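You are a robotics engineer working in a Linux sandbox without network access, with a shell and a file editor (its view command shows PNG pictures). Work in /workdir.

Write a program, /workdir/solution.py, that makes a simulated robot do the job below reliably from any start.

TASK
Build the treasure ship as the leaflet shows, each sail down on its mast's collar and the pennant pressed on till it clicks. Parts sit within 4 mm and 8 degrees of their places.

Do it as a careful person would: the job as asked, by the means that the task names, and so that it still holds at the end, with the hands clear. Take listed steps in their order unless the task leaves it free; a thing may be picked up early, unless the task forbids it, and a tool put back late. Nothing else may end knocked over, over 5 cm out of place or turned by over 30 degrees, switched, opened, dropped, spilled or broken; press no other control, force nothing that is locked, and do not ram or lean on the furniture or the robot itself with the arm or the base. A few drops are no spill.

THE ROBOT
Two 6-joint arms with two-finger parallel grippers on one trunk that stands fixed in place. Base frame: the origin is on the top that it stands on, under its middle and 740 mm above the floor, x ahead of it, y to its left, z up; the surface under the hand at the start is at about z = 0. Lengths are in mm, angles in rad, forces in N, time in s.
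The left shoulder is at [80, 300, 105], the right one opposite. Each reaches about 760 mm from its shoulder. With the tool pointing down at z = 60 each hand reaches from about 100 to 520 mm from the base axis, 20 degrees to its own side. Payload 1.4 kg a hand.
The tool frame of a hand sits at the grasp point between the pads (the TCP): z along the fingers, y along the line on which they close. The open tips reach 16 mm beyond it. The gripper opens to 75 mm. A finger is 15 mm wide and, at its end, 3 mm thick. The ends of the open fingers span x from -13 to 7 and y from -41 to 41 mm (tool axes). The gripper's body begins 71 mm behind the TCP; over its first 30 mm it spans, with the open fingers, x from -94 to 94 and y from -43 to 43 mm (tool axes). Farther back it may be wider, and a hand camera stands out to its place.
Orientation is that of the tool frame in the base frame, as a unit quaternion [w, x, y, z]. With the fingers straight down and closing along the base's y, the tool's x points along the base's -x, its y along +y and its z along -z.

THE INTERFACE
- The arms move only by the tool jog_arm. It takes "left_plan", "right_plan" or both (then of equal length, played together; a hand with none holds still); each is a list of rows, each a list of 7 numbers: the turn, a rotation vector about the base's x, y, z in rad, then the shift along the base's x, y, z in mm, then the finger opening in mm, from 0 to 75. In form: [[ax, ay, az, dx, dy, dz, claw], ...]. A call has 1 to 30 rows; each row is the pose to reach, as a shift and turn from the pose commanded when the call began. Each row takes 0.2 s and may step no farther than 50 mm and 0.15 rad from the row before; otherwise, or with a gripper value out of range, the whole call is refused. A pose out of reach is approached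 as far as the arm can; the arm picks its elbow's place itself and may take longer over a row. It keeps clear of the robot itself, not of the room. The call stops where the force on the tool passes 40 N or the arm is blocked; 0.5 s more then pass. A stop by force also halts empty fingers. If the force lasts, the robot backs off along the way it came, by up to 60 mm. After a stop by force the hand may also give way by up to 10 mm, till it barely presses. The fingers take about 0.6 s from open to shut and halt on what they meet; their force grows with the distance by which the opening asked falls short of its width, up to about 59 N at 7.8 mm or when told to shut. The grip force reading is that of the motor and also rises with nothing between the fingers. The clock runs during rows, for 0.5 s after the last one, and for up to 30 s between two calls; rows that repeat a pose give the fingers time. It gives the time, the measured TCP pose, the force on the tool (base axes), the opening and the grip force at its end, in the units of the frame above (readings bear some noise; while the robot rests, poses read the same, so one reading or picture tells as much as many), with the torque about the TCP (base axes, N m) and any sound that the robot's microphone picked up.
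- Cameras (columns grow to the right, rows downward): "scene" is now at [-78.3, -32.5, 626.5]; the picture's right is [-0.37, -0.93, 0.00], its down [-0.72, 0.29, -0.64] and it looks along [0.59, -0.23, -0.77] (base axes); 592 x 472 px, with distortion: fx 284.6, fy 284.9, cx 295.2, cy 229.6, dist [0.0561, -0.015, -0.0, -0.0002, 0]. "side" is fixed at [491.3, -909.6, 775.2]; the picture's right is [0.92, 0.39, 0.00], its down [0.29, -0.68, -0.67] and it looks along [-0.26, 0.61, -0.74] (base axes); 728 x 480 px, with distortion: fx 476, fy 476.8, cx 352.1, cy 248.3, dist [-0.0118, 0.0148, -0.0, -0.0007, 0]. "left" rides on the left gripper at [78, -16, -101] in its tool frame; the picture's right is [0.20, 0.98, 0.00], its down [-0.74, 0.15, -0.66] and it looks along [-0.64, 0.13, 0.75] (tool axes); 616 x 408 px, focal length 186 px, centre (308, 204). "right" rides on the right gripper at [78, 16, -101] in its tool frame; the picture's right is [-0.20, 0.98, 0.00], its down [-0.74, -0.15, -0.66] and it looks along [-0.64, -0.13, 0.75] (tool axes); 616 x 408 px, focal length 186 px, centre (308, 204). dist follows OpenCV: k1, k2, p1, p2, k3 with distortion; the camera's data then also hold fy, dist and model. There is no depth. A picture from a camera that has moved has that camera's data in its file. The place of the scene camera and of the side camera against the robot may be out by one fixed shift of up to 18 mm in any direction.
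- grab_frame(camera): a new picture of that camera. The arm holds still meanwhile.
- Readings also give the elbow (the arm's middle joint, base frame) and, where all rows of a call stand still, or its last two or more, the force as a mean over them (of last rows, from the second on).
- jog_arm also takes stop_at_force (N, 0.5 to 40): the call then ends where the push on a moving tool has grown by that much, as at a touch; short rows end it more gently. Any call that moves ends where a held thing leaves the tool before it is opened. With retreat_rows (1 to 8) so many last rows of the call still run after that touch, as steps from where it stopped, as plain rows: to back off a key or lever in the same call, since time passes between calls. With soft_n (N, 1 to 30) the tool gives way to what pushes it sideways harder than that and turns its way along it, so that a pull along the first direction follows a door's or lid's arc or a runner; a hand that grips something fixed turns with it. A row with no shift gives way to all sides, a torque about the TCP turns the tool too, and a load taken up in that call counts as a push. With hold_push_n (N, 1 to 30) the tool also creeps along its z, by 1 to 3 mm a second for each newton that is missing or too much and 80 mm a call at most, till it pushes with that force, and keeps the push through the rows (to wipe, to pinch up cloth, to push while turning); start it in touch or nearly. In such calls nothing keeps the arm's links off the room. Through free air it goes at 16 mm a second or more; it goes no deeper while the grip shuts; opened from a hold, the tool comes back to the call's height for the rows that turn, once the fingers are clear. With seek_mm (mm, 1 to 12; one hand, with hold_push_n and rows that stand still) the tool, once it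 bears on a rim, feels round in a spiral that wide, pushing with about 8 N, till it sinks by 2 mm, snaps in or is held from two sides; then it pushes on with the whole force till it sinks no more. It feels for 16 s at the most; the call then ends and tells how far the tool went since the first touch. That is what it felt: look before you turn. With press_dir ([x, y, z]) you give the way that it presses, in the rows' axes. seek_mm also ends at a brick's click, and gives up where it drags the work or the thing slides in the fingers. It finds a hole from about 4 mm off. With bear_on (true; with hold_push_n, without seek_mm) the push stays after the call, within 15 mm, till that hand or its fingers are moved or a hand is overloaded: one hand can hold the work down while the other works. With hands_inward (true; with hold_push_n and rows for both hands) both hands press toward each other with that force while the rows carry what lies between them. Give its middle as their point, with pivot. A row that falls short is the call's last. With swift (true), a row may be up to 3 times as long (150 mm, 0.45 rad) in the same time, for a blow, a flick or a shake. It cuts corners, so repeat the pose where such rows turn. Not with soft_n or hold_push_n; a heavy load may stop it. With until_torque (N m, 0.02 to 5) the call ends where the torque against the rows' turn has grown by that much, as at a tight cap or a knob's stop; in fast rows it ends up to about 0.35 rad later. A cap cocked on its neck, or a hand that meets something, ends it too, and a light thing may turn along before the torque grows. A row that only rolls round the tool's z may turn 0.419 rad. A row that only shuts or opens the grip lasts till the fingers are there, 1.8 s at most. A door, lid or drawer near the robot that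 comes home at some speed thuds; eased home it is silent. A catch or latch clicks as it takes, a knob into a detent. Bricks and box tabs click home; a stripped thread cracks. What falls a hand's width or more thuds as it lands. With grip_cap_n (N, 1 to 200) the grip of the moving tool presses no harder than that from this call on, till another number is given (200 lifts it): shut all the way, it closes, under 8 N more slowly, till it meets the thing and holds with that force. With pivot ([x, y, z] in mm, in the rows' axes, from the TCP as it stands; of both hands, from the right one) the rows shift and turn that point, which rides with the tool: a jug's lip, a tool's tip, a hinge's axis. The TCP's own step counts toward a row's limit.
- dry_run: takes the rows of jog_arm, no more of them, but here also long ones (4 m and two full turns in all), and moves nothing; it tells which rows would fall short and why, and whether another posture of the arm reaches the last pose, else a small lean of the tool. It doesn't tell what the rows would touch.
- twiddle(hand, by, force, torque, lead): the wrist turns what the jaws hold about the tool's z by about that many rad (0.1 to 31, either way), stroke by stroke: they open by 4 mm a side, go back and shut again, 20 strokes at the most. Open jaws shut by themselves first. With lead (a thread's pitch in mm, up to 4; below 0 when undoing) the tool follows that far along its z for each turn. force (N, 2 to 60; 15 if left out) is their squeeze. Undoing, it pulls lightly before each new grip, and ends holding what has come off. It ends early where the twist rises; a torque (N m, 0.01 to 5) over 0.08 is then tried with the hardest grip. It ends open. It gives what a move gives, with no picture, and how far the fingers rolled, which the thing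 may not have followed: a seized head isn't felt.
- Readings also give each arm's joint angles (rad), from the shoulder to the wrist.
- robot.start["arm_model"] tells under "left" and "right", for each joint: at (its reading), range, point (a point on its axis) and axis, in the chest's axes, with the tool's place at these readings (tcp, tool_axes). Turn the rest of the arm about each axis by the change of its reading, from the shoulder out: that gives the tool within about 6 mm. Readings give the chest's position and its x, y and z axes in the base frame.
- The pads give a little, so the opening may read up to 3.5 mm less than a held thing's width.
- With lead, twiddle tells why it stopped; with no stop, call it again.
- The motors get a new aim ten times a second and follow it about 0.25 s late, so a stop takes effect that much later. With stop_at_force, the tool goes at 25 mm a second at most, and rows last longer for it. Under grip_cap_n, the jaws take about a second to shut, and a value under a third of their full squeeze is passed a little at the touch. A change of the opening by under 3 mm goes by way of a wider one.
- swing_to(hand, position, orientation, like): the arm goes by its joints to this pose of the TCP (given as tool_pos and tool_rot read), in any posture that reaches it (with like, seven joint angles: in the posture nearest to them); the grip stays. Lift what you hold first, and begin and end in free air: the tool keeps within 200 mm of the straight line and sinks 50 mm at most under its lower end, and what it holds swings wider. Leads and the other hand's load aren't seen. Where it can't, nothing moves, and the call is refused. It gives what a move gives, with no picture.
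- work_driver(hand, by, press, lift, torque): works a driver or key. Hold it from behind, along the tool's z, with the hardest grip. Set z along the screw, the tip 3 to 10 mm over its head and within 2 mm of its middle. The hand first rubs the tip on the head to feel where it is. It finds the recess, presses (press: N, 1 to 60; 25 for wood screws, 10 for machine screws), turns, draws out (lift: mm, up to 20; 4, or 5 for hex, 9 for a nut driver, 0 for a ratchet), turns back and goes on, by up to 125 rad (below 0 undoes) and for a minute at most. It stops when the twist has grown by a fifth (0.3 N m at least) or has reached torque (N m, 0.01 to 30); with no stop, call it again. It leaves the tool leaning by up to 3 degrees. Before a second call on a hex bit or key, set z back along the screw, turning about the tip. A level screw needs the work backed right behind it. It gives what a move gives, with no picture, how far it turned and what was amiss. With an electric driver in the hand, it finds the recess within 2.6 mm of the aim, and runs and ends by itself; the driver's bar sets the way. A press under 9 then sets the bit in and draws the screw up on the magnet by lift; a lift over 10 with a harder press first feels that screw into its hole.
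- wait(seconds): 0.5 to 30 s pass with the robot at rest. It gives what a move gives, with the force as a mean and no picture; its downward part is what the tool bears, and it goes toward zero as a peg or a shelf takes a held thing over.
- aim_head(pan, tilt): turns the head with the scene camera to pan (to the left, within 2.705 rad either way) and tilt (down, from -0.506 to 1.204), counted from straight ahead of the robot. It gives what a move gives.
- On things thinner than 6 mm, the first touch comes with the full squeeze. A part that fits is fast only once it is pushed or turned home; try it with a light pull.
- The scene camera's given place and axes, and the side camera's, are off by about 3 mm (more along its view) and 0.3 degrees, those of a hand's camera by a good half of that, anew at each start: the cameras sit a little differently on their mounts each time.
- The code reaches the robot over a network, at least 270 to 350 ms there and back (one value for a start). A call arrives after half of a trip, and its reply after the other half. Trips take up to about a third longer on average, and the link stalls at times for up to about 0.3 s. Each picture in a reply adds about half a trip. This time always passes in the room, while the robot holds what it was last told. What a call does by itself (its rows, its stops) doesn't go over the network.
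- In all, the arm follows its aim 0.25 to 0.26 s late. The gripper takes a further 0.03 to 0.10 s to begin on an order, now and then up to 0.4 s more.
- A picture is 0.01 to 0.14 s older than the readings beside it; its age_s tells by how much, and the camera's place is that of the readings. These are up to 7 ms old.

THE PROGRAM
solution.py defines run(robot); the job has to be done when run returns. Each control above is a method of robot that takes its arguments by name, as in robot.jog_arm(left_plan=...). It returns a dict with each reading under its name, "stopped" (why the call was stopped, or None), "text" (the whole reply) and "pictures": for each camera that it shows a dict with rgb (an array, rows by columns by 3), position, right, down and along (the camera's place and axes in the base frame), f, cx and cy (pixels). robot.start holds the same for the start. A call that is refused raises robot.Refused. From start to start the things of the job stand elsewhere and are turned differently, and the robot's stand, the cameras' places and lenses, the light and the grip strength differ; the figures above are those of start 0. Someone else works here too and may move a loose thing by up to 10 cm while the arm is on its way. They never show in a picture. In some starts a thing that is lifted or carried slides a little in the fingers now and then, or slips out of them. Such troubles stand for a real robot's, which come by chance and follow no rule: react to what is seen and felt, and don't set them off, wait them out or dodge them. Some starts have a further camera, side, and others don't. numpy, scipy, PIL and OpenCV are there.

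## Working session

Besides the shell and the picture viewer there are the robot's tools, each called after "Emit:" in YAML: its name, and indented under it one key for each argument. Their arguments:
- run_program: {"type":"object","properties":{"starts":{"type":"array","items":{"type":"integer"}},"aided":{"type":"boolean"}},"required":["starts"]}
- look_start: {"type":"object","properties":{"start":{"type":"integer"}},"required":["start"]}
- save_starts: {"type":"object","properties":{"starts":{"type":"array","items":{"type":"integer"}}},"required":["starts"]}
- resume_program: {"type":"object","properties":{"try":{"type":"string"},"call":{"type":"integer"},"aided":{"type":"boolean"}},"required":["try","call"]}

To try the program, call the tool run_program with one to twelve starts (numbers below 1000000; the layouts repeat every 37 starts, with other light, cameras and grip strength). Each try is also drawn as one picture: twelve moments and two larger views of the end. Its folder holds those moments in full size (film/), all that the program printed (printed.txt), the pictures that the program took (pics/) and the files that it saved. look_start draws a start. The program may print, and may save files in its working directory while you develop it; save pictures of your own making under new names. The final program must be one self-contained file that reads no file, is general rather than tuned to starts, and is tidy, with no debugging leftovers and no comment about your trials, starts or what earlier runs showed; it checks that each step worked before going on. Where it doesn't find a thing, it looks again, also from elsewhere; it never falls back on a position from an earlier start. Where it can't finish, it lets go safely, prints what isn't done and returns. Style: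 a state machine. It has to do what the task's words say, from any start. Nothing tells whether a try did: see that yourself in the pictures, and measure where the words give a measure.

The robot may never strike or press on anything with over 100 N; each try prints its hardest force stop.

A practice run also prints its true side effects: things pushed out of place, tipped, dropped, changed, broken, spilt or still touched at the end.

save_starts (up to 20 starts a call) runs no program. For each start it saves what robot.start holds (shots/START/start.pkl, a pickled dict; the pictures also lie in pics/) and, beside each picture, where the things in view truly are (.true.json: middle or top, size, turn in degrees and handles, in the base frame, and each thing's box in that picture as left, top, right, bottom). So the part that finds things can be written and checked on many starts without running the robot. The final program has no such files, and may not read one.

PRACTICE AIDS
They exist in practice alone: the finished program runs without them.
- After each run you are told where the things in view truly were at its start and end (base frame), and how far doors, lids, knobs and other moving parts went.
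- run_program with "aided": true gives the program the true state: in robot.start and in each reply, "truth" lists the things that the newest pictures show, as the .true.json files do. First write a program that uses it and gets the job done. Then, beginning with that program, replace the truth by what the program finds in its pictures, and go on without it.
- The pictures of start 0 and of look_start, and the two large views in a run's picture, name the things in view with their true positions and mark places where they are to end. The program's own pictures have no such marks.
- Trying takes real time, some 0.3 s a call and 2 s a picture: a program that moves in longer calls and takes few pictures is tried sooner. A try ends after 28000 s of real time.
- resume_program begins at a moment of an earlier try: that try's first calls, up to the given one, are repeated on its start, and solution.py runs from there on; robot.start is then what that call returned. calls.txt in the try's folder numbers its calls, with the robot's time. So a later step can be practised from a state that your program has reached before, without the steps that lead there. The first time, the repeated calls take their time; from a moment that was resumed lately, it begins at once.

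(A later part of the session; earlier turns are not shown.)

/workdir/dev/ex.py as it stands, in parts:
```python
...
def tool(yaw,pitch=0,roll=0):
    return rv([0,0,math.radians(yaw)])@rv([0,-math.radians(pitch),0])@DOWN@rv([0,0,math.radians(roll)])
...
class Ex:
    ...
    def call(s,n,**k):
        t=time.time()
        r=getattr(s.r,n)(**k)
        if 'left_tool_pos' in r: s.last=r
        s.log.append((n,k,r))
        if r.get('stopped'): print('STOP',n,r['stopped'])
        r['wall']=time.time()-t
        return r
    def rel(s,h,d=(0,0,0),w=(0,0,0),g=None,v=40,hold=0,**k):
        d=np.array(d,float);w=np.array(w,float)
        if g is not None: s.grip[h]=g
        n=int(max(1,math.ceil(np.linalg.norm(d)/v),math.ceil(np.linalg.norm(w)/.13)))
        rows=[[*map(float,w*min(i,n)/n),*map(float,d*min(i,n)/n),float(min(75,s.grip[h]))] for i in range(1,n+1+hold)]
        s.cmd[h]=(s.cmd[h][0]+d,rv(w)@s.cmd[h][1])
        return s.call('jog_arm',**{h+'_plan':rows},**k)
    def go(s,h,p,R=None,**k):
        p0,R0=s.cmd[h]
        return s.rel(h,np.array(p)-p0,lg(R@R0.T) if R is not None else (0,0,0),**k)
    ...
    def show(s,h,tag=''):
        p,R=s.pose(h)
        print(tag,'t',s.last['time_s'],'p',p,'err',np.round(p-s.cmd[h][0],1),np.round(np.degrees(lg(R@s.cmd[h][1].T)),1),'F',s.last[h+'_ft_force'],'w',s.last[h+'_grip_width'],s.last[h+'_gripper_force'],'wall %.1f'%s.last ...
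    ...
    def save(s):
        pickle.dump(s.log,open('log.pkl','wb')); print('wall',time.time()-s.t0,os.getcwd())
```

View /workdir/tmp/a.png

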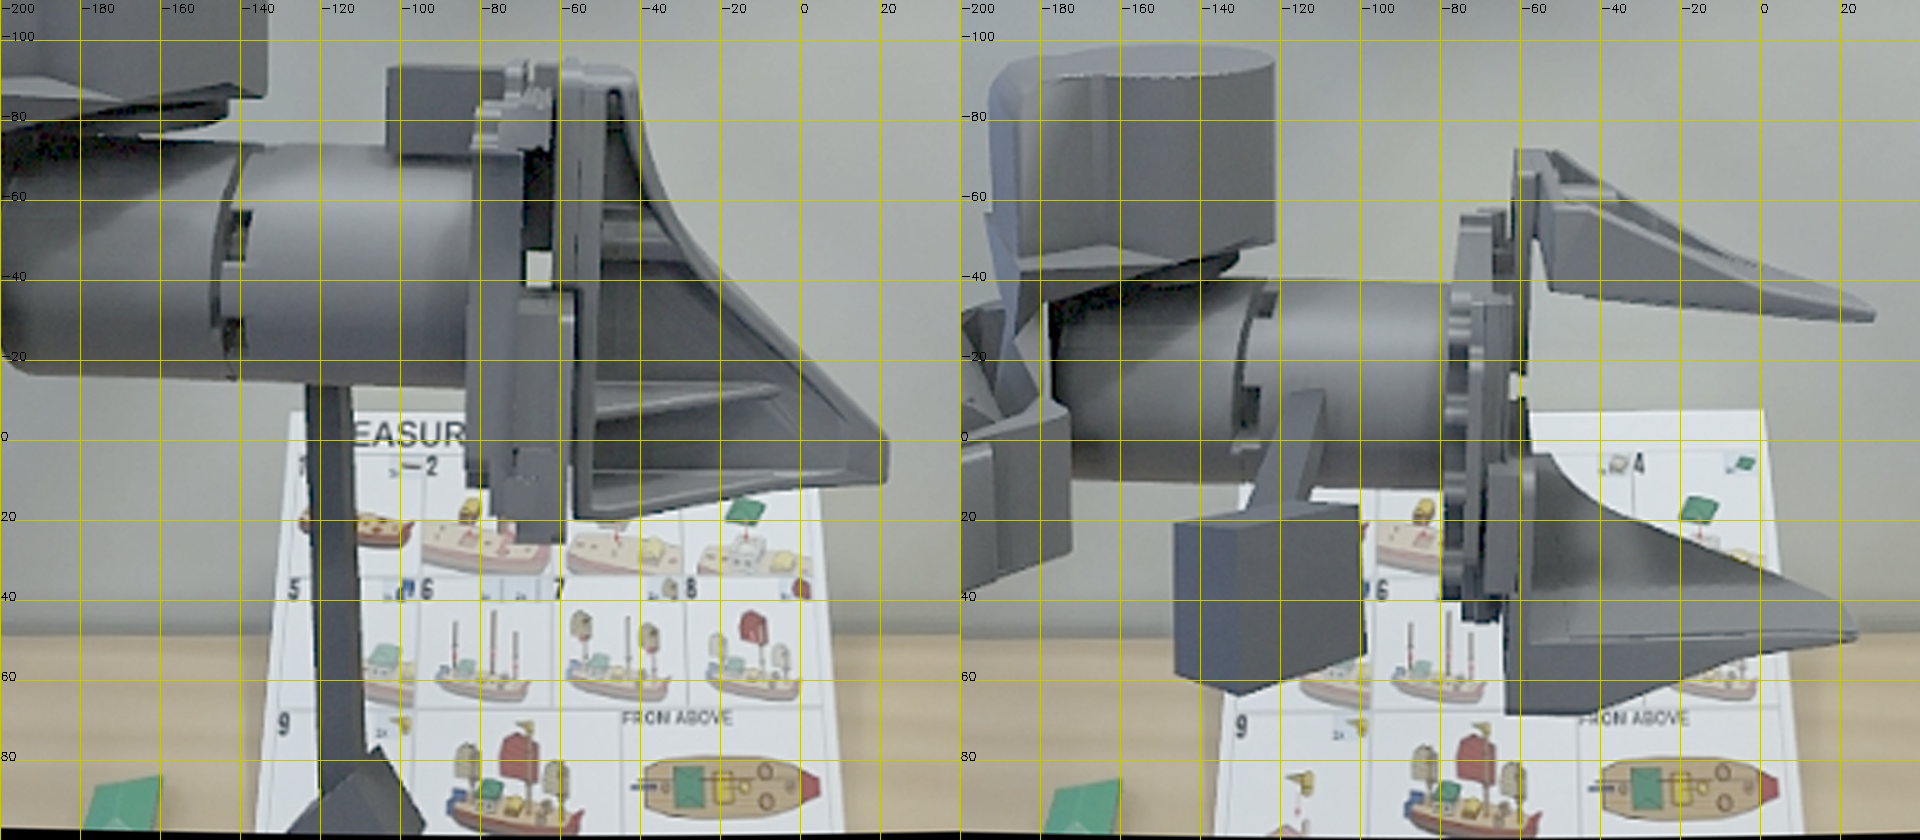

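```bash
mkdir -p /workdir/src; cd /workdir; cat > src/10_geometry.py <<'E'
import itertools
import math
from collections import namedtuple

import cv2
import numpy as np
from scipy import ndimage
from scipy.spatial import ConvexHull
from scipy.spatial.transform import Rotation

# --------------------------------------------------------------------------
# Geometry. Poses are 4 x 4 matrices in mm; most helpers also take stacks.
# --------------------------------------------------------------------------

DEG = math.pi / 180
X, Y, Z = np.eye(3)


def shift(*offset):
    offset = np.asarray(offset[0] if len(offset) == 1 else offset, float)
    pose = np.tile(np.eye(4), offset.shape[:-1] + (1, 1))
    pose[..., :3, 3] = offset
    return pose


def turn(axis, angle):
    """A rotation about the coordinate axis with this index."""
    angle = np.asarray(angle, float)
    pose = np.tile(np.eye(4), angle.shape + (1, 1))
    i, j = (axis + 1) % 3, (axis + 2) % 3
    pose[..., i, i] = pose[..., j, j] = np.cos(angle)
    pose[..., j, i] = np.sin(angle)
    pose[..., i, j] = -pose[..., j, i]
    return pose


def make_pose(position, rotation):
    pose = shift(position)
    pose[..., :3, :3] = rotation
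    return pose


def inverse(pose):
    back = np.swapaxes(pose[..., :3, :3], -1, -2)
    return make_pose(-(back @ pose[..., :3, 3:])[..., 0], back)


def apply(pose, points):
    points = np.asarray(points, float)
    if points.ndim == 1:
        return pose[..., :3, :3] @ points + pose[..., :3, 3]
    return points @ np.swapaxes(pose[..., :3, :3], -1, -2) + pose[..., None, :3, 3]


def rotation(vector):
    return cv2.Rodrigues(np.asarray(vector, float))[0]


def rotation_vector(matrix):
    return Rotation.from_matrix(matrix[..., :3, :3]).as_rotvec()


def nudged(pose, step):
    """The pose shifted by step[:3] and turned about its origin by step[3:], in base axes."""
    return make_pose(pose[:3, 3] + step[:3], rotation(step[3:]) @ pose[:3, :3])


def difference(pose, origin):
    """The step that takes origin to pose."""
    return np.r_[pose[:3, 3] - origin[:3, 3], rotation_vector(pose[:3, :3] @ origin[:3, :3].T)]


def norm(vector):
    return np.linalg.norm(vector, axis=-1)


def unit(vector):
    return vector / np.maximum(norm(vector), 1e-9)[..., None]


def wrap(angle):
    return (angle + math.pi) % (2 * math.pi) - math.pi


def heading(pose):
    return np.arctan2(pose[..., 1, 0], pose[..., 0, 0])


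def lean(pose):
    return np.arccos(np.clip(pose[..., 2, 2], -1, 1))


def cross_matrix(vector):
    return np.cross(np.eye(3), np.asarray(vector)[..., None, :])
E
cat > src/20_arm.py <<'E'
# --------------------------------------------------------------------------
# The arm: kinematics and shape. Joint angles are counted as on the right arm.
# --------------------------------------------------------------------------

SIDES = {"left": 1, "right": -1}
JOINT_LOW = np.array([-2.58, -1.535, 0.30, -1.535, -1.535, -2.059])
JOINT_HIGH = np.array([2.58, 2.059, 3.05, 1.535, 1.535, 2.059])
JOINT_AXES = ((2, 1), (1, 1), (1, 1), (1, 1), (2, -1), (0, 1))
SHOULDER, UPPER_ARM, FOREARM, WRIST = (20, 0, 105), 264.0, (245, 0, 60), 74.0
TOOL = shift(166.3, 0, -44.0) @ turn(1, math.pi / 2)
LINKS = (shift(*SHOULDER), shift(0, 0, UPPER_ARM) @ turn(1, -math.pi / 2), shift(*FOREARM),
         shift(WRIST, 0, 0), np.eye(4), TOOL)
WIDE_OPEN = 75.0


def arm_base(side):
    return np.array([60.0, 300.0 * SIDES[side], 0.0])


def link_frames(side, joints):
    """The frame behind each joint, and last the tool's."""
    joints = np.asarray(joints, float)
    pose, frames = shift(arm_base(side)), []
    for i, (axis, sign) in enumerate(JOINT_AXES):
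        frames.append(pose @ turn(axis, sign * joints[..., i]))
        pose = frames[-1] @ LINKS[i]
    return frames + [pose]


def forward(side, joints):
    return link_frames(side, joints)[-1]


def jacobian(side, joints):
    frames = link_frames(side, joints)
    axes = np.array([sign * frame[:3, axis] for frame, (axis, sign) in zip(frames, JOINT_AXES)])
    levers = frames[-1][:3, 3] - np.array([frame[:3, 3] for frame in frames[:6]])
    return np.vstack([np.cross(axes, levers).T, axes.T])


def solve_joints(side, pose):
    """The joint angles for tool poses, and the least room to a joint limit (below 0: out of reach)."""
    wrist = pose @ inverse(TOOL)
    offset = wrist[..., :3, 3] - arm_base(side)
    swing = np.arctan2(offset[..., 1], offset[..., 0])
    axes = turn(2, -swing) @ wrist
    pitch = np.arctan2(-axes[..., 2, 0], axes[..., 0, 0])
    pitch = wrap(pitch - math.pi / 2) + math.pi / 2
    sway = -np.arcsin(np.clip(axes[..., 1, 0], -1, 1))
    rest = turn(2, sway) @ turn(1, -pitch) @ axes
    roll = np.arctan2(rest[..., 2, 1], rest[..., 1, 1])
    out = norm(offset[..., :2]) - SHOULDER[0] - WRIST * np.cos(pitch)
    up = offset[..., 2] - SHOULDER[2] + WRIST * np.sin(pitch)
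    fore, crook = math.hypot(FOREARM[0], FOREARM[2]), math.atan2(FOREARM[2], FOREARM[0])
    cosine = (out ** 2 + up ** 2 - UPPER_ARM ** 2 - fore ** 2) / (2 * UPPER_ARM * fore)
    bend = np.arccos(np.clip(cosine, -1, 1))
    lift = np.arctan2(out, up) - np.arctan2(fore * np.sin(bend), UPPER_ARM + fore * np.cos(bend))
    elbow = bend + crook
    joints = np.stack([swing, lift, elbow, pitch + math.pi / 2 - lift - elbow, sway, roll], -1)
    return joints, np.minimum(joints - JOINT_LOW, JOINT_HIGH - joints).min(-1)


def tool_pose(position, azimuth, pitch):
    """The tool pointing down, raised by pitch toward the azimuth."""
    return shift(position) @ turn(2, azimuth) @ turn(1, math.pi - np.asarray(pitch))


def camera_mount(side):
    s = SIDES[side]
    along = unit(np.array([-0.6433, 0.1328 * s, 0.7540]))
    right = unit(np.cross(along, Z))
    return make_pose([77.5, -16.0 * s, -101.3], np.array([right, np.cross(along, right), along]).T)


# One finger as balls (x, z, radius) that touch the plane of its pad.
FINGER_BALLS = np.array([(-2.5, 14.4, 1.6), (1, 14.4, 1.6), (4.4, 14.4, 1.6), (-6, 9.5, 2.1), (-1, 9.5, 2.1), (4, 9.5, 2.1),
                         (-11, 3, 2.8), (-4, 3, 2.8), (3.6, 3, 2.8), (-17, -5, 3.7), (-7, -5, 3.7), (3, -5, 3.7),
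                         (-24, -15, 5), (-11, -15, 5), (2, -15, 5), (-33, -27, 7), (-16, -27, 7), (1, -27, 7),
                         (-47, -41, 9), (-24, -41, 9), (0, -41, 9.5), (-82, -57, 11), (-62, -55, 11), (-41, -55, 11),
                         (-20, -55, 11), (1, -55, 11)])
PALM_BALLS = np.array([(x, y, -76, 17) for x in (-80, -56, -31, -6) for y in (-30, 0, 30)]
                      + [(-44, 0, z, 32) for z in (-110, -140, -170)] + [(-82, 0, -98, 16)])


def hand_balls(side, opening):
    """Balls (x, y, z, radius) in the tool frame that cover the gripper and its camera."""
    x, z, r = FINGER_BALLS.T
    s = SIDES[side]
    fingers = [np.c_[x, sign * (opening / 2 + r), z, r] for sign in (1, -1)]
    stalk = [(x, -s * (x + 44) * 0.14, -120, 8) for x in (0, 15, 30, 45, 60)]
    camera = [(86 + 2 * k * s, -18 * s + 10 * k, -112, 18) for k in (-1, 1)]
    return np.vstack(fingers + [PALM_BALLS, stalk, camera])


LINK_BALLS = {1: np.array([(0, 0, z, r) for z, r in ((70, 36), (125, 36), (180, 42), (230, 52), (264, 55))]),
              2: np.array([(x, 0, 60, r) for x, r in ((30, 52), (85, 36), (135, 34), (185, 34), (245, 44))]),
              3: np.array([(25, 0, 45, 38), (74, 0, 62, 40)])}


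def carried(pose, balls):
    points = apply(pose, balls[:, :3])
    return np.concatenate([points, np.broadcast_to(balls[:, 3:], points.shape[:-1] + (1,))], -1)


def link_balls(frames):
    return np.concatenate([carried(frames[i], balls) for i, balls in LINK_BALLS.items()], -2)
E
cat > dev/lib.py <<'E'
import glob as _g, pickle, sys, os, time, json
for _f in sorted(_g.glob('/workdir/src/*.py')):
    exec(compile(open(_f).read(), _f, 'exec'), globals())
np.set_printoptions(precision=2,suppress=True,linewidth=200)
def read_q(r,side):
    q=np.array(r[side+'_joint angles'])[[0,1,3,4,5,6]]; q[4]-=math.pi/2
    if side=='left': q[[0,4,5]]*=-1
    return q
def read_T(r,side):
    w,x,y,z=r[side+'_tool_rot']; return make_pose(r[side+'_tool_pos'],Rotation.from_quat([x,y,z,w]).as_matrix())
E
cat > tmp/t.py <<'E'
import sys; sys.path.insert(0,'/workdir/dev')
from lib import *
import glob
E=[];M={'left':[],'right':[]}
for f in glob.glob('runs/*/log.pkl'):
  for n,k,r in pickle.load(open(f,'rb')):
    if 'left_tool_pos' in r:
      for s in SIDES:
        q=read_q(r,s);T=read_T(r,s)
        d=difference(inverse(forward(s,q))@T,np.eye(4))
        E.append(np.r_[d[:3],d[3:]*1000,1000*(solve_joints(s,T)[0]-q)])
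E=np.array(E);print(E.mean(0),E.std(0),np.abs(E).max(0),sep='\n')
for i in range(37):
    r=pickle.load(open(f'shots/{i}/start.pkl','rb'))
    for s in SIDES:
        p=r['pictures'][s];C=make_pose(p['position'],np.array([p['right'],p['down'],p['along']]).T)
        M[s].append(difference(inverse(read_T(r,s))@C,camera_mount(s))*[1,1,1,1e3,1e3,1e3])
for s in M: print(np.mean(M[s],0),np.std(M[s],0))
E
python3 tmp/t.py
```

```text
[-0.01  0.02 -0.21  0.2  -0.22 -0.56  0.3  -0.01 -0.81  0.23  0.14 -0.69]
[0.22 0.22 0.25 0.91 0.93 0.78 0.74 3.47 7.08 5.92 1.09 3.25]
[ 0.71  0.74  0.49  2.86  2.55  2.06  1.55 16.48 33.31 35.92  2.82 25.13]
[ 0.16 -0.04  0.36  0.55  0.33 -0.58] [0.37 0.44 0.2  1.19 1.29 1.08]
[ 0.16  0.02 -0.09 -0.    0.22  0.48] [0.57 0.61 0.2  1.35 1.22 1.14]
```

```bash
cd /workdir; sed -i 's/shift(166.3, 0, -44.0)/shift(166.1, 0, -44.0)/; s/\[77.5, -16.0 \* s, -101.3\]/[77.65, -16.0 * s, -101.15]/' src/20_arm.py; cat > solution.py <<'E'
import sys; sys.path.insert(0,'/workdir/dev')
from ex import *
def run(robot):
    e=Ex(robot); L='left'
    e.go(L,[340,150,150],tool(-45,15)); e.show(L)
    e.go(L,[330,20,100],tool(-45,15)); e.show(L)
    for i in range(3): e.call('wait',seconds=1); e.show(L,'wait')
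    print(e.call('dry_run',left_plan=[[0,0,0,0,0,0,70]]))
    print(e.call('dry_run',left_plan=[[0,0,0,0,0,0,70],[0,0,0,0,0,300,70]]))
    for ax in ((.707,-.707,0),(.707,.707,0),(0,0,1)):
        for sg,n in((1,6),(-1,12),(1,6)):
            for i in range(n):
                e.rel(L,np.array(ax)*sg); e.show(L,'step%+d'%sg)
    e.save(); print('\n'*20,'.'*10)
E
```

```text
(no output)
```

Emit:
run_program:
  starts: [4]
  aided: true

```text
start 4: the program ran to its end; ended at 82 s after 79 calls; force stops 0; side effects: none; picture: runs/007_start4/film.png
truly, at the start (base frame, mm): ship hull middle [342.0, 8.0, 29.0], turned -102.0 degrees; short mast middle [410.0, -215.0, 81.0], turned -90.0 degrees; small sail middle [211.0, -118.0, 37.0], turned -9.0 degrees; tall mast middle [410.0, -285.0, 108.0], turned -90.0 degrees; large sail middle [331.0, -248.0, 58.0], turned -90.0 degrees; short mast middle [410.0, -355.0, 81.0], turned -90.0 degrees; small sail middle [533.0, -437.0, 37.0], turned -174.0 degrees; ship cabin middle [219.0, 86.0, 14.0], turned -174.0 degrees; cabin roof middle [546.0, 319.0, 13.0], turned -79.0 degrees; treasure chest middle [235.0, 7.0, 15.0], turned 172.0 degrees; barrel middle [139.0, 204.0, 15.0], turned -55.0 degrees; barrel middle [234.0, 333.0, 23.0], turned -134.0 degrees; rudder middle [395.0, 383.0, 36.0], turned -90.0 degrees; masthead pennant middle [133.0, -262.0, 13.0], turned 111.0 degrees; ship rigging tray middle [325.0, -285.0, 13.0], turned -90.0 degrees; ship cargo tray middle [325.0, 325.0, 12.0], turned -90.0 degrees
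truly, at the end (base frame, mm): ship hull middle [342.0, 8.0, 29.0], turned -102.0 degrees; short mast middle [410.0, -215.0, 81.0], turned -90.0 degrees; small sail middle [211.0, -118.0, 37.0], turned -9.0 degrees; tall mast middle [410.0, -285.0, 108.0], turned -90.0 degrees; large sail middle [331.0, -248.0, 58.0], turned -90.0 degrees; short mast middle [410.0, -355.0, 81.0], turned -90.0 degrees; small sail middle [533.0, -437.0, 37.0], turned -174.0 degrees; ship cabin middle [219.0, 86.0, 14.0], turned -174.0 degrees; cabin roof middle [546.0, 319.0, 13.0], turned -79.0 degrees; treasure chest middle [235.0, 7.0, 15.0], turned 172.0 degrees; barrel middle [139.0, 204.0, 15.0], turned -55.0 degrees; barrel middle [234.0, 333.0, 23.0], turned -134.0 degrees; rudder middle [395.0, 383.0, 36.0], turned -90.0 degrees; masthead pennant middle [133.0, -262.0, 13.0], turned 111.0 degrees; ship rigging tray middle [325.0, -285.0, 13.0], turned -90.0 degrees; treasure ship leaflet middle [613.0, 4.0, 133.0], turned -90.0 degrees
3.5, 2.4, -2.7] w 74.9 0.1 wall 0.6
step+1 t 62.1 p [327.8  19.  102.3] err [-2.2 -1.  -1.7] [-0.3  0.2 -0. ] F [-2.2, 2.8, -2.7] w 74.9 0.0 wall 0.6
step+1 t 63.1 p [327.6  19.  102.9] err [-2.4 -1.  -2.1] [-0.3  0.2 -0. ] F [-1.9, 1.6, -2.4] w 74.9 0.1 wall 0.6
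step+1 t 64.1 p [327.6  19.6 104. ] err [-2.4 -0.4 -2. ] [-0.2  0.2  0. ] F [-6.6, 6.9, -3.4] w 74.9 0.1 wall 1.2
step-1 t 65.1 p [327.8  19.  104.8] err [-2.2 -1.  -0.2] [-0.3  0.1  0. ] F [-3.2, 2.7, -0.8] w 74.9 0.1 wall 0.6
step-1 t 66.1 p [327.9  19.  104.8] err [-2.1 -1.   0.8] [-0.3  0.1  0. ] F [-2.1, 1.1, -1.2] w 74.9 0.0 wall 0.6
step-1 t 67.1 p [327.9  19.  104.7] err [-2.1 -1.   1.7] [-0.3  0.1  0. ] F [-1.8, 0.4, 0.5] w 74.9 0.1 wall 0.6
step-1 t 68.1 p [328.   18.9 104.7] err [-2.  -1.1  2.7] [-0.3  0.1  0. ] F [-0.5, 0.8, 0.4] w 74.9 0.2 wall 0.6
step-1 t 69.1 p [328.5  18.5 104.7] err [-1.5 -1.5  3.7] [-0.4 -0.   0. ] F [0.2, -0.2, 2.1] w 74.9 0.0 wall 1.2
step-1 t 70.2 p [328.8  18.6 103.7] err [-1.2 -1.4  3.7] [-0.4 -0.   0. ] F [0.6, -2.3, 2.4] w 74.9 0.0 wall 0.6
step-1 t 71.2 p [328.8  18.5 103.1] err [-1.2 -1.5  4.1] [-0.4 -0.   0.1] F [0.1, -1.8, 1.4] w 74.9 0.1 wall 0.6
step-1 t 72.2 p [328.3  19.  101.5] err [-1.7 -1.   3.5] [-0.4  0.1  0.1] F [0.6, -2.1, 1.8] w 74.9 0.0 wall 0.6
step-1 t 73.2 p [328.6  18.8 101.4] err [-1.4 -1.2  4.4] [-0.4 -0.   0.1] F [-0.4, -0.8, 1.1] w 74.9 0.1 wall 0.6
step-1 t 74.2 p [328.6  18.6 100.5] err [-1.4 -1.4  4.5] [-0.4 -0.1  0.1] F [2.7, -3.4, 3.4] w 74.9 0.1 wall 1.2
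step-1 t 75.2 p [328.5  19.1  98.6] err [-1.5 -0.9  3.6] [-0.4  0.1  0.1] F [-1.4, 1.6, 0.9] w 74.9 0.2 wall 0.6
step-1 t 76.2 p [329.   18.6  98.3] err [-1.  -1.4  4.3] [-0.4 -0.1  0.1] F [0.0, -0.5, 1.8] w 74.9 0.0 wall 0.6
step+1 t 77.2 p [328.9  18.7  98.3] err [-1.1 -1.3  3.3] [-0.4 -0.1  0.1] F [0.8, -0.8, 3.1] w 74.9 0.0 wall 0.6
step+1 t 78.2 p [329.   18.7  98.3] err [-1.  -1.3  2.3] [-0.4 -0.1  0.1] F [-2.1, 2.1, -0.3] w 74.9 0.1 wall 0.6
step+1 t 79.2 p [328.8  18.6  98.3] err [-1.2 -1.4  1.3] [-0.4 -0.   0. ] F [-2.1, 3.0, -1.1] w 74.9 0.1 wall 1.2
step+1 t 80.2 p [328.8  18.6  98.3] err [-1.2 -1.4  0.3] [-0.4 -0.   0. ] F [-2.3, 1.6, -1.3] w 74.9 0.1 wall 0.6
step+1 t 81.2 p [328.6  19.   98.4] err [-1.4 -1.  -0.6] [-0.4  0.1  0.1] F [-2.8, 1.7, -1.8] w 74.9 0.1 wall 0.6
step+1 t 82.2 p [328.7  18.9  99.2] err [-1.3 -1.1 -0.8] [-0.4  0.1  0.1] F [-4.1, 3.0, -2.0] w 74.9 0.1 wall 0.6
wall 63.19351077079773 /workdir/runs/007_start4




















 ..........
```

```bash
cd /workdir; head -7 runs/007_start4/printed.txt | cut -c1-600; cat > dev/plot.py <<'E'
import cv2,numpy as np
COL=[(255,0,0),(0,150,0),(0,0,255),(200,0,200),(0,160,200),(100,100,100),(200,160,0)]
def plot(series,title='',w=480,h=240,x=None,dots=False):
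    im=np.full((h,w,3),255,np.uint8);S=[np.asarray(s,float) for s in series]
    lo=min(np.nanmin(s) for s in S);hi=max(np.nanmax(s) for s in S)+1e-9
    for i,s in enumerate(S):
        xs=np.arange(len(s)) if x is None else np.asarray(x,float)
        P=np.c_[35+(xs-xs.min())/(np.ptp(xs)+1e-9)*(w-45),h-15-(s-lo)/(hi-lo)*(h-35)].astype(int)
        if not dots: cv2.polylines(im,[P],False,COL[i%7],1)
        for p in P: cv2.circle(im,tuple(map(int,p)),2 if dots else 1,COL[i%7],-1)
    if lo<0<hi: y=int(h-15+lo/(hi-lo)*(h-35));cv2.line(im,(35,y),(w,y),(200,200,200))
    cv2.putText(im,'%.3g'%hi,(0,25),0,.4,(0,0,0));cv2.putText(im,'%.3g'%lo,(0,h-12),0,.4,(0,0,0));cv2.putText(im,title+'  x:%.3g..%.3g'%(xs.min(),xs.max()),(60,12),0,.45,(0,0,0))
    cv2.rectangle(im,(0,0),(w-1,h-1),(0,0,0));return im
def grid(ims,cols,out='/workdir/tmp/a.png'):
    H=max(i.shape[0] for i in ims);W=max(i.shape[1] for i in ims)
    ims=[cv2.copyMakeBorder(i,0,H-i.shape[0],0,W-i.shape[1],0) for i in ims]
    while len(ims)%cols: ims.append(ims[0]*0)
    cv2.imwrite(out,np.vstack([np.hstack(ims[i:i+cols]) for i in range(0,len(ims),cols)]))
E
cat > tmp/t.py <<'E'
import sys; sys.path.insert(0,'/workdir/dev')
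from lib import *
from plot import *
l=pickle.load(open('runs/007_start4/log.pkl','rb'))
C=read_T(l[0][2],'left');Q=[];QC=[];TA=[]
for n,k,r in l:
    if n=='jog_arm':
        row=np.array(k['left_plan'][-1]);C=nudged(C,np.r_[row[3:6],row[:3]])
        q=read_q(r,'left');Q.append(solve_joints('left',read_T(r,'left'))[0]);QC.append(solve_joints('left',C)[0])
        J=jacobian('left',q);TA.append(-J.T@np.r_[np.array(r['left_ft_force'])/1000,r['left_moment']])
Q=np.array(Q[1:]);QC=np.array(QC[1:]);TA=np.array(TA[1:])
grid([plot([1e3*(QC[:,i]-QC[0,i]),1e3*(Q[:,i]-QC[0,i])],f'j{i}',w=400,h=200) for i in range(6)]+[plot([TA[:,i]],f'tau{i} vs lag',x=1e3*(QC-Q)[:,i],dots=True,w=400,h=200) for i in range(6)],3)
E
python3 tmp/t.py
```

```text
 t 2.2 p [341.2 152.  148.6] err [ 1.2  2.  -1.4] [0.6 0.3 0.8] F [6.2, -3.4, 3.4] w 74.9 0.1 wall 1.5
 t 3.8 p [328.3  23.2 100.9] err [-1.7  3.2  0.9] [-0.   0.5 -0.2] F [-4.1, 4.8, -0.7] w 74.9 0.1 wall 1.2
wait t 5.6 p [328.2  23.  101. ] err [-1.8  3.   1. ] [-0.1  0.5 -0.2] F [-2.7, 3.8, -2.3] w 74.9 0.0 wall 1.0
wait t 7.4 p [328.3  22.8 101.1] err [-1.7  2.8  1.1] [-0.2  0.4 -0.4] F [-3.5, 4.3, -1.3] w 74.9 0.1 wall 1.7
wait t 9.2 p [328.3  22.7 101.1] err [-1.7  2.7  1.1] [-0.2  0.4 -0.4] F [-2.9, 3.1, -1.0] w 74.9 0.0 wall 1.1
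{'stopped': None, 'text': 'every row is in reach', 'every row is in reach': '', 'truth': [{'name': 'ship hull', 'centre': [342.0, 8.0, 29.0], 'size': [282.0, 86.0, 58.0], 'yaw': -102.0, 'tilt': 0, 'foot_top_z': [0.0, 58.0]}, {'name': 'short mast', 'centre': [410.0, -215.0, 81.0], 'size': [15.0, 15.0, 146.0], 'yaw': -90.0, 'tilt': 0, 'foot_top_z': [8.0, 154.0]}, {'name': 'small sail', 'centre': [211.0, -118.0, 37.0], 'size': [59.0, 19.0, 74.0], 'yaw': -9.0, 'tilt': 0, 'foot_top_z': [0.0, 74.0]}, {'name': 'tall mast', 'centre': [410.0, -285.0, 108.0], 'size': [17.0, 17.0, 200.0], 'yaw': -90.0, '
{'stopped': None, 'text': 'left hand would fall short: row 2 (row 2: joint 4 at its end (1 is at the shoulder); short by 191.0 mm and 0.0 rad; no clear posture reaches the last pose from here)', 'left hand would fall short': 'row 2 (row 2: joint 4 at its end (1 is at the shoulder); short by 191.0 mm and 0.0 rad; no clear posture reaches the last pose from here)', 'truth': [{'name': 'ship hull', 'centre': [342.0, 8.0, 29.0], 'size': [282.0, 86.0, 58.0], 'yaw': -102.0, 'tilt': 0, 'foot_top_z': [0.0, 58.0]}, {'name': 'short mast', 'centre': [410.0, -215.0, 81.0], 'size': [15.0, 15.0, 146.0], 'yaw
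```

View /workdir/tmp/a.png

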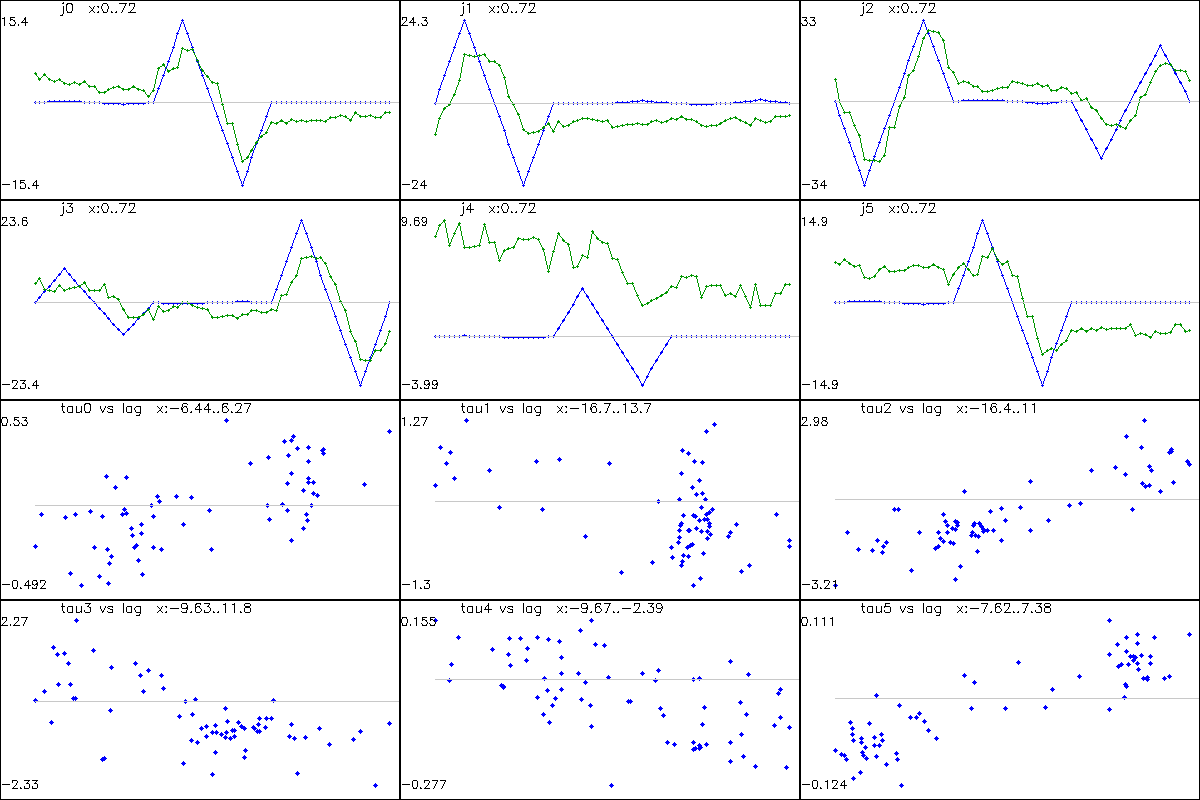

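```bash
cd /workdir; cat > solution.py <<'E'
import sys; sys.path.insert(0,'/workdir/dev')
from lib import *
from ex import Ex,tool
def run(robot):
    e=Ex(robot); L='left'
    e.go(L,[340,150,150],tool(-45,15))
    e.go(L,[330,20,100],tool(-45,15))
    C=make_pose(*e.cmd[L]);C0=C.copy()
    rng=np.random.default_rng(0)
    db=np.array([6,13,14,10,6,7])*1e-3
    def play(Ts):
        nonlocal C
        rows=[]
        for T in Ts:
            d=difference(T,C);rows.append([*map(float,d[3:]),*map(float,d[:3]),75])
        C=Ts[-1];return e.call('jog_arm',left_plan=rows)
    alt=lambda a:[v*(-1)**i for i,v in enumerate(a)]
    pats={'none':[], 'A':alt(np.linspace(3,.6,8)),'B':alt(np.linspace(2,.6,8)),'C':np.repeat(alt(np.linspace(1.8,.7,6)),2),'D':alt(np.linspace(2.5,.6,14)),'E':alt([2,1.5,1.1,.8])}
    for name,pat in pats.items():
      for sg in ([1,1,1,1,1,1],[1,1,-1,1,1,1])[:1+(name=='A')]:
        E=[]
        for i in range(10):
            T=nudged(C0,np.r_[rng.normal(0,6,3),rng.normal(0,.02,3)]);q=solve_joints(L,T)[0]
            r=play([T]+[forward(L,q+db*a*np.array(sg)) for a in pat]+[T])
            E.append(np.r_[difference(read_T(r,L),T)[:3],1e3*(solve_joints(L,read_T(r,L))[0]-q)])
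        print(name,np.mean(E,0),np.std(E,0))
    e.save()
E
```

```text
(no output)
```

Emit:
run_program:
  starts: [4]
  aided: true

```text
start 4: the program crashed; ended at 16 s after 13 calls; force stops 0; side effects: none; picture: runs/008_start4/film.png
truly, at the start (base frame, mm): ship hull middle [342.0, 8.0, 29.0], turned -102.0 degrees; short mast middle [410.0, -215.0, 81.0], turned -90.0 degrees; small sail middle [211.0, -118.0, 37.0], turned -9.0 degrees; tall mast middle [410.0, -285.0, 108.0], turned -90.0 degrees; large sail middle [331.0, -248.0, 58.0], turned -90.0 degrees; short mast middle [410.0, -355.0, 81.0], turned -90.0 degrees; small sail middle [533.0, -437.0, 37.0], turned -174.0 degrees; ship cabin middle [219.0, 86.0, 14.0], turned -174.0 degrees; cabin roof middle [546.0, 319.0, 13.0], turned -79.0 degrees; treasure chest middle [235.0, 7.0, 15.0], turned 172.0 degrees; barrel middle [139.0, 204.0, 15.0], turned -55.0 degrees; barrel middle [234.0, 333.0, 23.0], turned -134.0 degrees; rudder middle [395.0, 383.0, 36.0], turned -90.0 degrees; masthead pennant middle [133.0, -262.0, 13.0], turned 111.0 degrees; ship rigging tray middle [325.0, -285.0, 13.0], turned -90.0 degrees; ship cargo tray middle [325.0, 325.0, 12.0], turned -90.0 degrees
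truly, at the end (base frame, mm): ship hull middle [342.0, 8.0, 29.0], turned -102.0 degrees; short mast middle [410.0, -215.0, 81.0], turned -90.0 degrees; small sail middle [211.0, -118.0, 37.0], turned -9.0 degrees; tall mast middle [410.0, -285.0, 108.0], turned -90.0 degrees; large sail middle [331.0, -248.0, 58.0], turned -90.0 degrees; short mast middle [410.0, -355.0, 81.0], turned -90.0 degrees; small sail middle [533.0, -437.0, 37.0], turned -174.0 degrees; ship cabin middle [219.0, 86.0, 14.0], turned -174.0 degrees; cabin roof middle [546.0, 319.0, 13.0], turned -79.0 degrees; treasure chest middle [235.0, 7.0, 15.0], turned 172.0 degrees; barrel middle [139.0, 204.0, 15.0], turned -55.0 degrees; barrel middle [234.0, 333.0, 23.0], turned -134.0 degrees; rudder middle [395.0, 383.0, 36.0], turned -90.0 degrees; masthead pennant middle [133.0, -262.0, 13.0], turned 111.0 degrees; ship rigging tray middle [325.0, -285.0, 13.0], turned -90.0 degrees; treasure ship leaflet middle [613.0, 4.0, 133.0], turned -90.0 degrees
none [-0.32  0.2   0.12  1.53 -2.26  2.64 -1.13  4.75  2.67] [ 1.37  1.34  3.18  5.88 13.4  10.69  8.66  8.49  6.48]
Traceback (most recent call last):
  File "solution.py", line 24, in run
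    r=play([T]+[forward(L,q+db*a*np.array(sg)) for a in pat]+[T])
  File "solution.py", line 16, in play
    C=Ts[-1];return e.call('jog_arm',left_plan=rows)
                    ~~~~~~^^^^^^^^^^^^^^^^^^^^^^^^^^
  File "/workdir/dev/ex.py", line 47, in call
    r=getattr(s.r,n)(**k)
Refused: row 3 steps farther than a row can; nothing moved
```

```bash
cd /workdir; sed -i "s/for sg in .*/for sg in ([1,1,-1,1,1,1],):/; s/'none':\[\], //" solution.py
```

```text
(no output)
```

Emit:
run_program:
  starts: [4]
  aided: true

```text
start 4: the program ran to its end; ended at 156 s after 52 calls; force stops 0; side effects: none; picture: runs/009_start4/film.png
truly, at the start (base frame, mm): ship hull middle [342.0, 8.0, 29.0], turned -102.0 degrees; short mast middle [410.0, -215.0, 81.0], turned -90.0 degrees; small sail middle [211.0, -118.0, 37.0], turned -9.0 degrees; tall mast middle [410.0, -285.0, 108.0], turned -90.0 degrees; large sail middle [331.0, -248.0, 58.0], turned -90.0 degrees; short mast middle [410.0, -355.0, 81.0], turned -90.0 degrees; small sail middle [533.0, -437.0, 37.0], turned -174.0 degrees; ship cabin middle [219.0, 86.0, 14.0], turned -174.0 degrees; cabin roof middle [546.0, 319.0, 13.0], turned -79.0 degrees; treasure chest middle [235.0, 7.0, 15.0], turned 172.0 degrees; barrel middle [139.0, 204.0, 15.0], turned -55.0 degrees; barrel middle [234.0, 333.0, 23.0], turned -134.0 degrees; rudder middle [395.0, 383.0, 36.0], turned -90.0 degrees; masthead pennant middle [133.0, -262.0, 13.0], turned 111.0 degrees; ship rigging tray middle [325.0, -285.0, 13.0], turned -90.0 degrees; ship cargo tray middle [325.0, 325.0, 12.0], turned -90.0 degrees
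truly, at the end (base frame, mm): ship hull middle [342.0, 8.0, 29.0], turned -102.0 degrees; short mast middle [410.0, -215.0, 81.0], turned -90.0 degrees; small sail middle [211.0, -118.0, 37.0], turned -9.0 degrees; tall mast middle [410.0, -285.0, 108.0], turned -90.0 degrees; large sail middle [331.0, -248.0, 58.0], turned -90.0 degrees; short mast middle [410.0, -355.0, 81.0], turned -90.0 degrees; small sail middle [533.0, -437.0, 37.0], turned -174.0 degrees; ship cabin middle [219.0, 86.0, 14.0], turned -174.0 degrees; cabin roof middle [546.0, 319.0, 13.0], turned -79.0 degrees; treasure chest middle [235.0, 7.0, 15.0], turned 172.0 degrees; barrel middle [139.0, 204.0, 15.0], turned -55.0 degrees; barrel middle [234.0, 333.0, 23.0], turned -134.0 degrees; rudder middle [395.0, 383.0, 36.0], turned -90.0 degrees; masthead pennant middle [133.0, -262.0, 13.0], turned 111.0 degrees; ship rigging tray middle [325.0, -285.0, 13.0], turned -90.0 degrees; treasure ship leaflet middle [613.0, 4.0, 133.0], turned -90.0 degrees
A [-0.28  0.36 -1.57  0.98  2.26  2.78 -1.08  2.    0.09] [0.32 0.4  0.44 1.12 1.04 1.97 1.47 2.15 1.85]
B [-0.24  0.53 -1.68  1.02  1.97  3.62 -1.51  1.19  0.02] [0.6  0.51 0.89 1.37 1.43 3.52 2.78 1.82 2.33]
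C [ 0.06  0.24 -1.09  0.88  1.17  2.58 -2.22  0.9   0.22] [0.45 0.57 0.82 1.3  2.37 4.02 3.86 1.31 1.89]
D [-0.1   0.72 -1.28  1.57 -0.24  5.27 -3.09  1.16  0.02] [0.46 0.34 0.58 0.92 0.86 1.95 2.29 1.14 1.66]
E [ 0.06  0.41 -2.06  2.15  3.11  3.67 -3.    3.19  0.48] [0.42 0.47 1.18 1.54 4.21 2.53 2.95 3.38 1.51]
wall 136.11562585830688 /workdir/runs/009_start4
```

```bash
cd /workdir; cat > src/30_space.py <<'E'
# --------------------------------------------------------------------------
# Free space and paths through it.
# --------------------------------------------------------------------------

HEAD_BALLS = np.array([(8, 0, 0, 56)] + [(10 - 0.22 * z, 0, z, 30) for z in range(50, 560, 45)] + [(-110, 0, 610, 70)])
FOOT_BALLS = np.array([(0, 0, 15, 48), (5, 0, 60, 48), (18, 0, 105, 52)])
FIXED_BALLS = np.vstack([HEAD_BALLS] + [carried(shift(arm_base(side)), FOOT_BALLS) for side in SIDES])
JOINT_WEIGHTS = np.array([400.0, 400, 350, 240, 170, 110])
NO_BALLS = np.zeros((0, 4))


def ball_gap(balls, others):
    """The least gap between two sets of balls."""
    a, b = balls[..., :3], others[..., :3]
    squared = (a * a).sum(-1)[..., None] + (b * b).sum(-1)[..., None, :] - 2 * a @ np.swapaxes(b, -1, -2)
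    return (np.sqrt(np.maximum(squared, 0)) - balls[..., 3:] - others[..., None, :, 3]).min((-1, -2))


def box_gap(balls, boxes):
    """The least gap between balls and boxes, each a pose and half sizes. Gaps over 60 mm count as 60."""
    gap = np.full(balls.shape[:-2], 60.0)
    flat = balls.reshape(-1, 4)
    low, high = (flat[:, :3] - flat[:, 3:]).min(0), (flat[:, :3] + flat[:, 3:]).max(0)
    for pose, half in boxes:
        span = np.abs(pose[:3, :3]) @ half + 60
        if (pose[:3, 3] + span < low).any() or (pose[:3, 3] - span > high).any():
            continue
        excess = np.abs((balls[..., :3] - pose[:3, 3]) @ pose[:3, :3]) - half
        distance = norm(np.maximum(excess, 0)) + np.minimum(excess.max(-1), 0)
        gap = np.minimum(gap, (distance - balls[..., 3]).min(-1))
    return gap


class Space:
    """What one arm, with its gripper and what that holds, has to keep clear of."""

    def __init__(self, side, opening, boxes, other_arm=NO_BALLS, held=NO_BALLS):
        self.side, self.boxes = side, boxes
        self.hand = np.vstack([hand_balls(side, opening), held])
        self.others = np.vstack([FIXED_BALLS, other_arm])
        own_foot = norm(self.others[:, :2] - arm_base(side)[:2]) < 25
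        self.beyond_foot = self.others[~own_foot]

    def gap(self, joints):
        frames = link_frames(self.side, joints)
        hand, links = carried(frames[-1], self.hand), link_balls(frames)
        return np.min([(hand[..., 2] - hand[..., 3]).min(-1), box_gap(hand, self.boxes),
                       (links[..., 2] - links[..., 3]).min(-1) - 10, box_gap(links, self.boxes) - 5,
                       ball_gap(hand, self.others) - 5, ball_gap(links, self.beyond_foot) - 5,
                       ball_gap(hand, links[..., :5, :])], 0)

    def path(self, start, goal, margin=28.0):
        """Joint waypoints from start to goal, or None. The margin tapers toward tight ends."""
        ends = np.array([start, goal])
        end_gaps, end_places = self.gap(ends), forward(self.side, ends)[:, :3, 3]

        def free(a, b):
            line = np.linspace(a, b, int(norm((b - a) * JOINT_WEIGHTS) / 16) + 2)
            for joints in (line[::5], line):
                away = norm(forward(self.side, joints)[:, None, :3, 3] - end_places)
                if (self.gap(joints) < np.minimum(margin, (end_gaps - 3 + 0.15 * away).min(1))).any():
                    return False
            return True

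        if free(start, goal):
            return [start, goal]
        trees = ([[start]], [[goal]])
        chance = np.random.default_rng(0)
        for attempt in range(250):
            via = self.stopover(start, goal, chance, min(1.0, (attempt + 3) / 40))
            if via is None:
                continue
            joined = []
            for tree in trees:
                for branch in sorted(tree, key=lambda b: norm((b[-1] - via) * JOINT_WEIGHTS))[:2]:
                    if free(branch[-1], via):
                        tree.append(branch + [via])
                        joined.append(branch)
                        break
            if len(joined) == 2:
                rest, route = joined[0][1:] + [via] + joined[1][::-1], [start]
                while rest:
                    far = next((i for i in range(len(rest) - 1, 0, -1) if free(route[-1], rest[i])), 0)
                    route, rest = route + [rest[far]], rest[far + 1:]
                return route
        return None

    def stopover(self, start, goal, chance, spread):
        """A free posture between two others and above them."""
        between = start + np.clip(chance.uniform(-0.4, 1.4), 0, 1) * (goal - start)
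        raised = np.r_[between[0], -0.6, 1.6, 1.0, 0, between[5]]
        via = between + chance.uniform(0, spread) * (raised - between) + chance.normal(0, 0.25 * spread, 6)
        via = np.clip(via, JOINT_LOW + 0.1, JOINT_HIGH - 0.1)
        return via if self.gap(via) > 15 else None
E
cat > dev/mv.py <<'E'
from lib import *
class Mv:
    def __init__(s,robot):
        s.r=robot;s.last=robot.start;s.log=[('start',None,robot.start)]
        s.cmd={h:read_T(s.last,h) for h in SIDES};s.open={h:75. for h in SIDES};s.t0=time.time()
        s.truth=robot.start['truth']
        r=s.call('wait',seconds=.5)
        T={}
        for t in robot.start['truth']+r.get('truth',[]): T[t['name'],tuple(t['centre'])]=t
        s.truth=list(T.values())
    def call(s,n,**k):
        r=getattr(s.r,n)(**k)
        if 'left_tool_pos' in r: s.last=r
        s.log.append((n,k,r))
        if r.get('stopped'): print('STOP',len(s.log),r['stopped'])
        for t in r['text'].split('\n'):
            if 'reach' in t or 'sound' in t: print(len(s.log),t)
        return r
    def boxes(s):
        B=[]
        for t in s.truth:
            B.append((shift(t['centre'])@turn(2,t['yaw']*DEG),np.array(t['size'])/2))
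        if not any('leaf' in t['name'] for t in s.truth):
            B.append((shift(620,0,133),np.array([100,400,133.])))
        return B
    def space(s,h):
        o='left' if h=='right' else 'right';f=link_frames(o,read_q(s.last,o))
        return Space(h,s.open[h],s.boxes(),np.vstack([link_balls(f),carried(f[-1],hand_balls(o,s.open[o]))]))
    def play(s,h,Ts,**k):
        for i in range(0,len(Ts),30):
            rows=[]
            for T in Ts[i:i+30]:
                d=difference(T,s.cmd[h]);rows.append([*map(float,d[3:]),*map(float,d[:3]),s.open[h]])
            s.cmd[h]=T;r=s.call('jog_arm',**{h+'_plan':rows},**k)
            if r['stopped'] or 'out of reach' in r['text']: s.cmd[h]=read_T(r,h);break
        return r
    def dither(s,h,T):
        q=solve_joints(h,T)[0];db=np.array([6,13,-14,10,6,7])*1e-3
        return [forward(h,q+db*a*(-1)**i) for i,a in enumerate(np.linspace(3,.6,8))]+[T]
    def goto(s,h,q,settle=False):
        q0=solve_joints(h,s.cmd[h])[0];t=time.time()
        P=s.space(h).path(q0,q)
        if P is None: print('nopath');return False
        if time.time()-t>2: print('plan',time.time()-t,len(P))
        Ts=[]
        for a,b in zip(P,P[1:]):
            n=1
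            while True:
                F=forward(h,np.linspace(a,b,n+1));D=np.array([difference(y,x) for x,y in zip(F,F[1:])])
                if norm(D[:,:3]).max()<46 and norm(D[:,3:]).max()<.14: break
                n+=1
            Ts+=list(F[1:])
        s.play(h,Ts+(s.dither(h,Ts[-1]) if settle else [Ts[-1]]));return True
    def line(s,h,T,v=30,settle=False,hold=0,**k):
        d=difference(T,s.cmd[h]);n=int(max(norm(d[:3])/v,norm(d[3:])/.13))+1
        return s.play(h,[nudged(s.cmd[h],d*i/n) for i in range(1,n+1)]+[T]*hold+(s.dither(h,T) if settle else []),**k)
    def pic(s,c): return s.call('grab_frame',camera=c)
    def show(s,h,tag=''):
        r=s.last;print(tag,len(s.log)-1,r[h+'_tool_pos'],'lag',difference(read_T(r,h),s.cmd[h])*[1,1,1,57,57,57],'F',r[h+'_ft_force'],'w',r[h+'_grip_width'],r[h+'_gripper_force'])
    def save(s):
        pickle.dump(s.log,open('log.pkl','wb')); print('wall',time.time()-s.t0,time.ctime())
E
cat > solution.py <<'E'
import sys; sys.path.insert(0,'/workdir/dev')
from mv import *
def run(robot):
    m=Mv(robot);rng=np.random.default_rng(1)
    park={h:np.array([SIDES[h]*1.3,-.9,2.0,1.,0,0]) for h in SIDES}
    for h in SIDES: m.goto(h,park[h])
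    for pan in (-.6,0,.6): m.call('aim_head',pan=pan,tilt=1.);m.pic('scene')
    for h,names in (('left',['hull','ship cabin','roof','chest','barrel','rudder']),('right',['hull','small sail','large sail','pennant','tall mast'])):
        m.open[h]=60.
        for nm in names:
            t=min([t for t in m.truth if nm in t['name']],key=lambda t:abs(norm(np.array(t['centre'])-arm_base(h))-330))
            c=np.array(t['centre']);N=4000
            rad=math.atan2(*(c-arm_base(h))[1::-1])
            big=nm in('hull','tall mast')
            for k,daz in enumerate((-1.5,-.8,-.3,0,.3,.8,1.5) if nm=='hull' else (-1.7,-.6,.6,1.7)):
                az=rad+daz+rng.normal(0,.2,N);pit=rng.uniform(-30,(20 if nm=='hull' else 45),N)*DEG
                T=tool_pose(np.zeros((N,3)),az,pit);C=T@camera_mount(h)
                d=rng.uniform(1,2.5,N)*(130 if big else 35+max(t['size'])*.8)
                ray=unit(np.c_[rng.uniform(-.2,.2,N),rng.uniform(-.6,-.3,N),np.ones(N)])*d[:,None]
                T[:,:3,3]=c-(C[:,:3,3]+(C[:,:3,:3]@ray[...,None])[...,0])
                q,room=solve_joints(h,T);ok=np.where(room>.12)[0]
                ok=ok[m.space(h).gap(q[ok])>20] if len(ok) else ok
                if not len(ok): continue
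                i=ok[np.argmin(d[ok])]
                if m.goto(h,q[i]): m.pic(h)['what']=nm
        for o in (75,40,20,0):
            m.open[h]=o;m.goto(h,park[h]);m.line(h,m.cmd[h],hold=1);m.pic(h)['what']='fingers'
    m.save()
E
```

```text
(no output)
```

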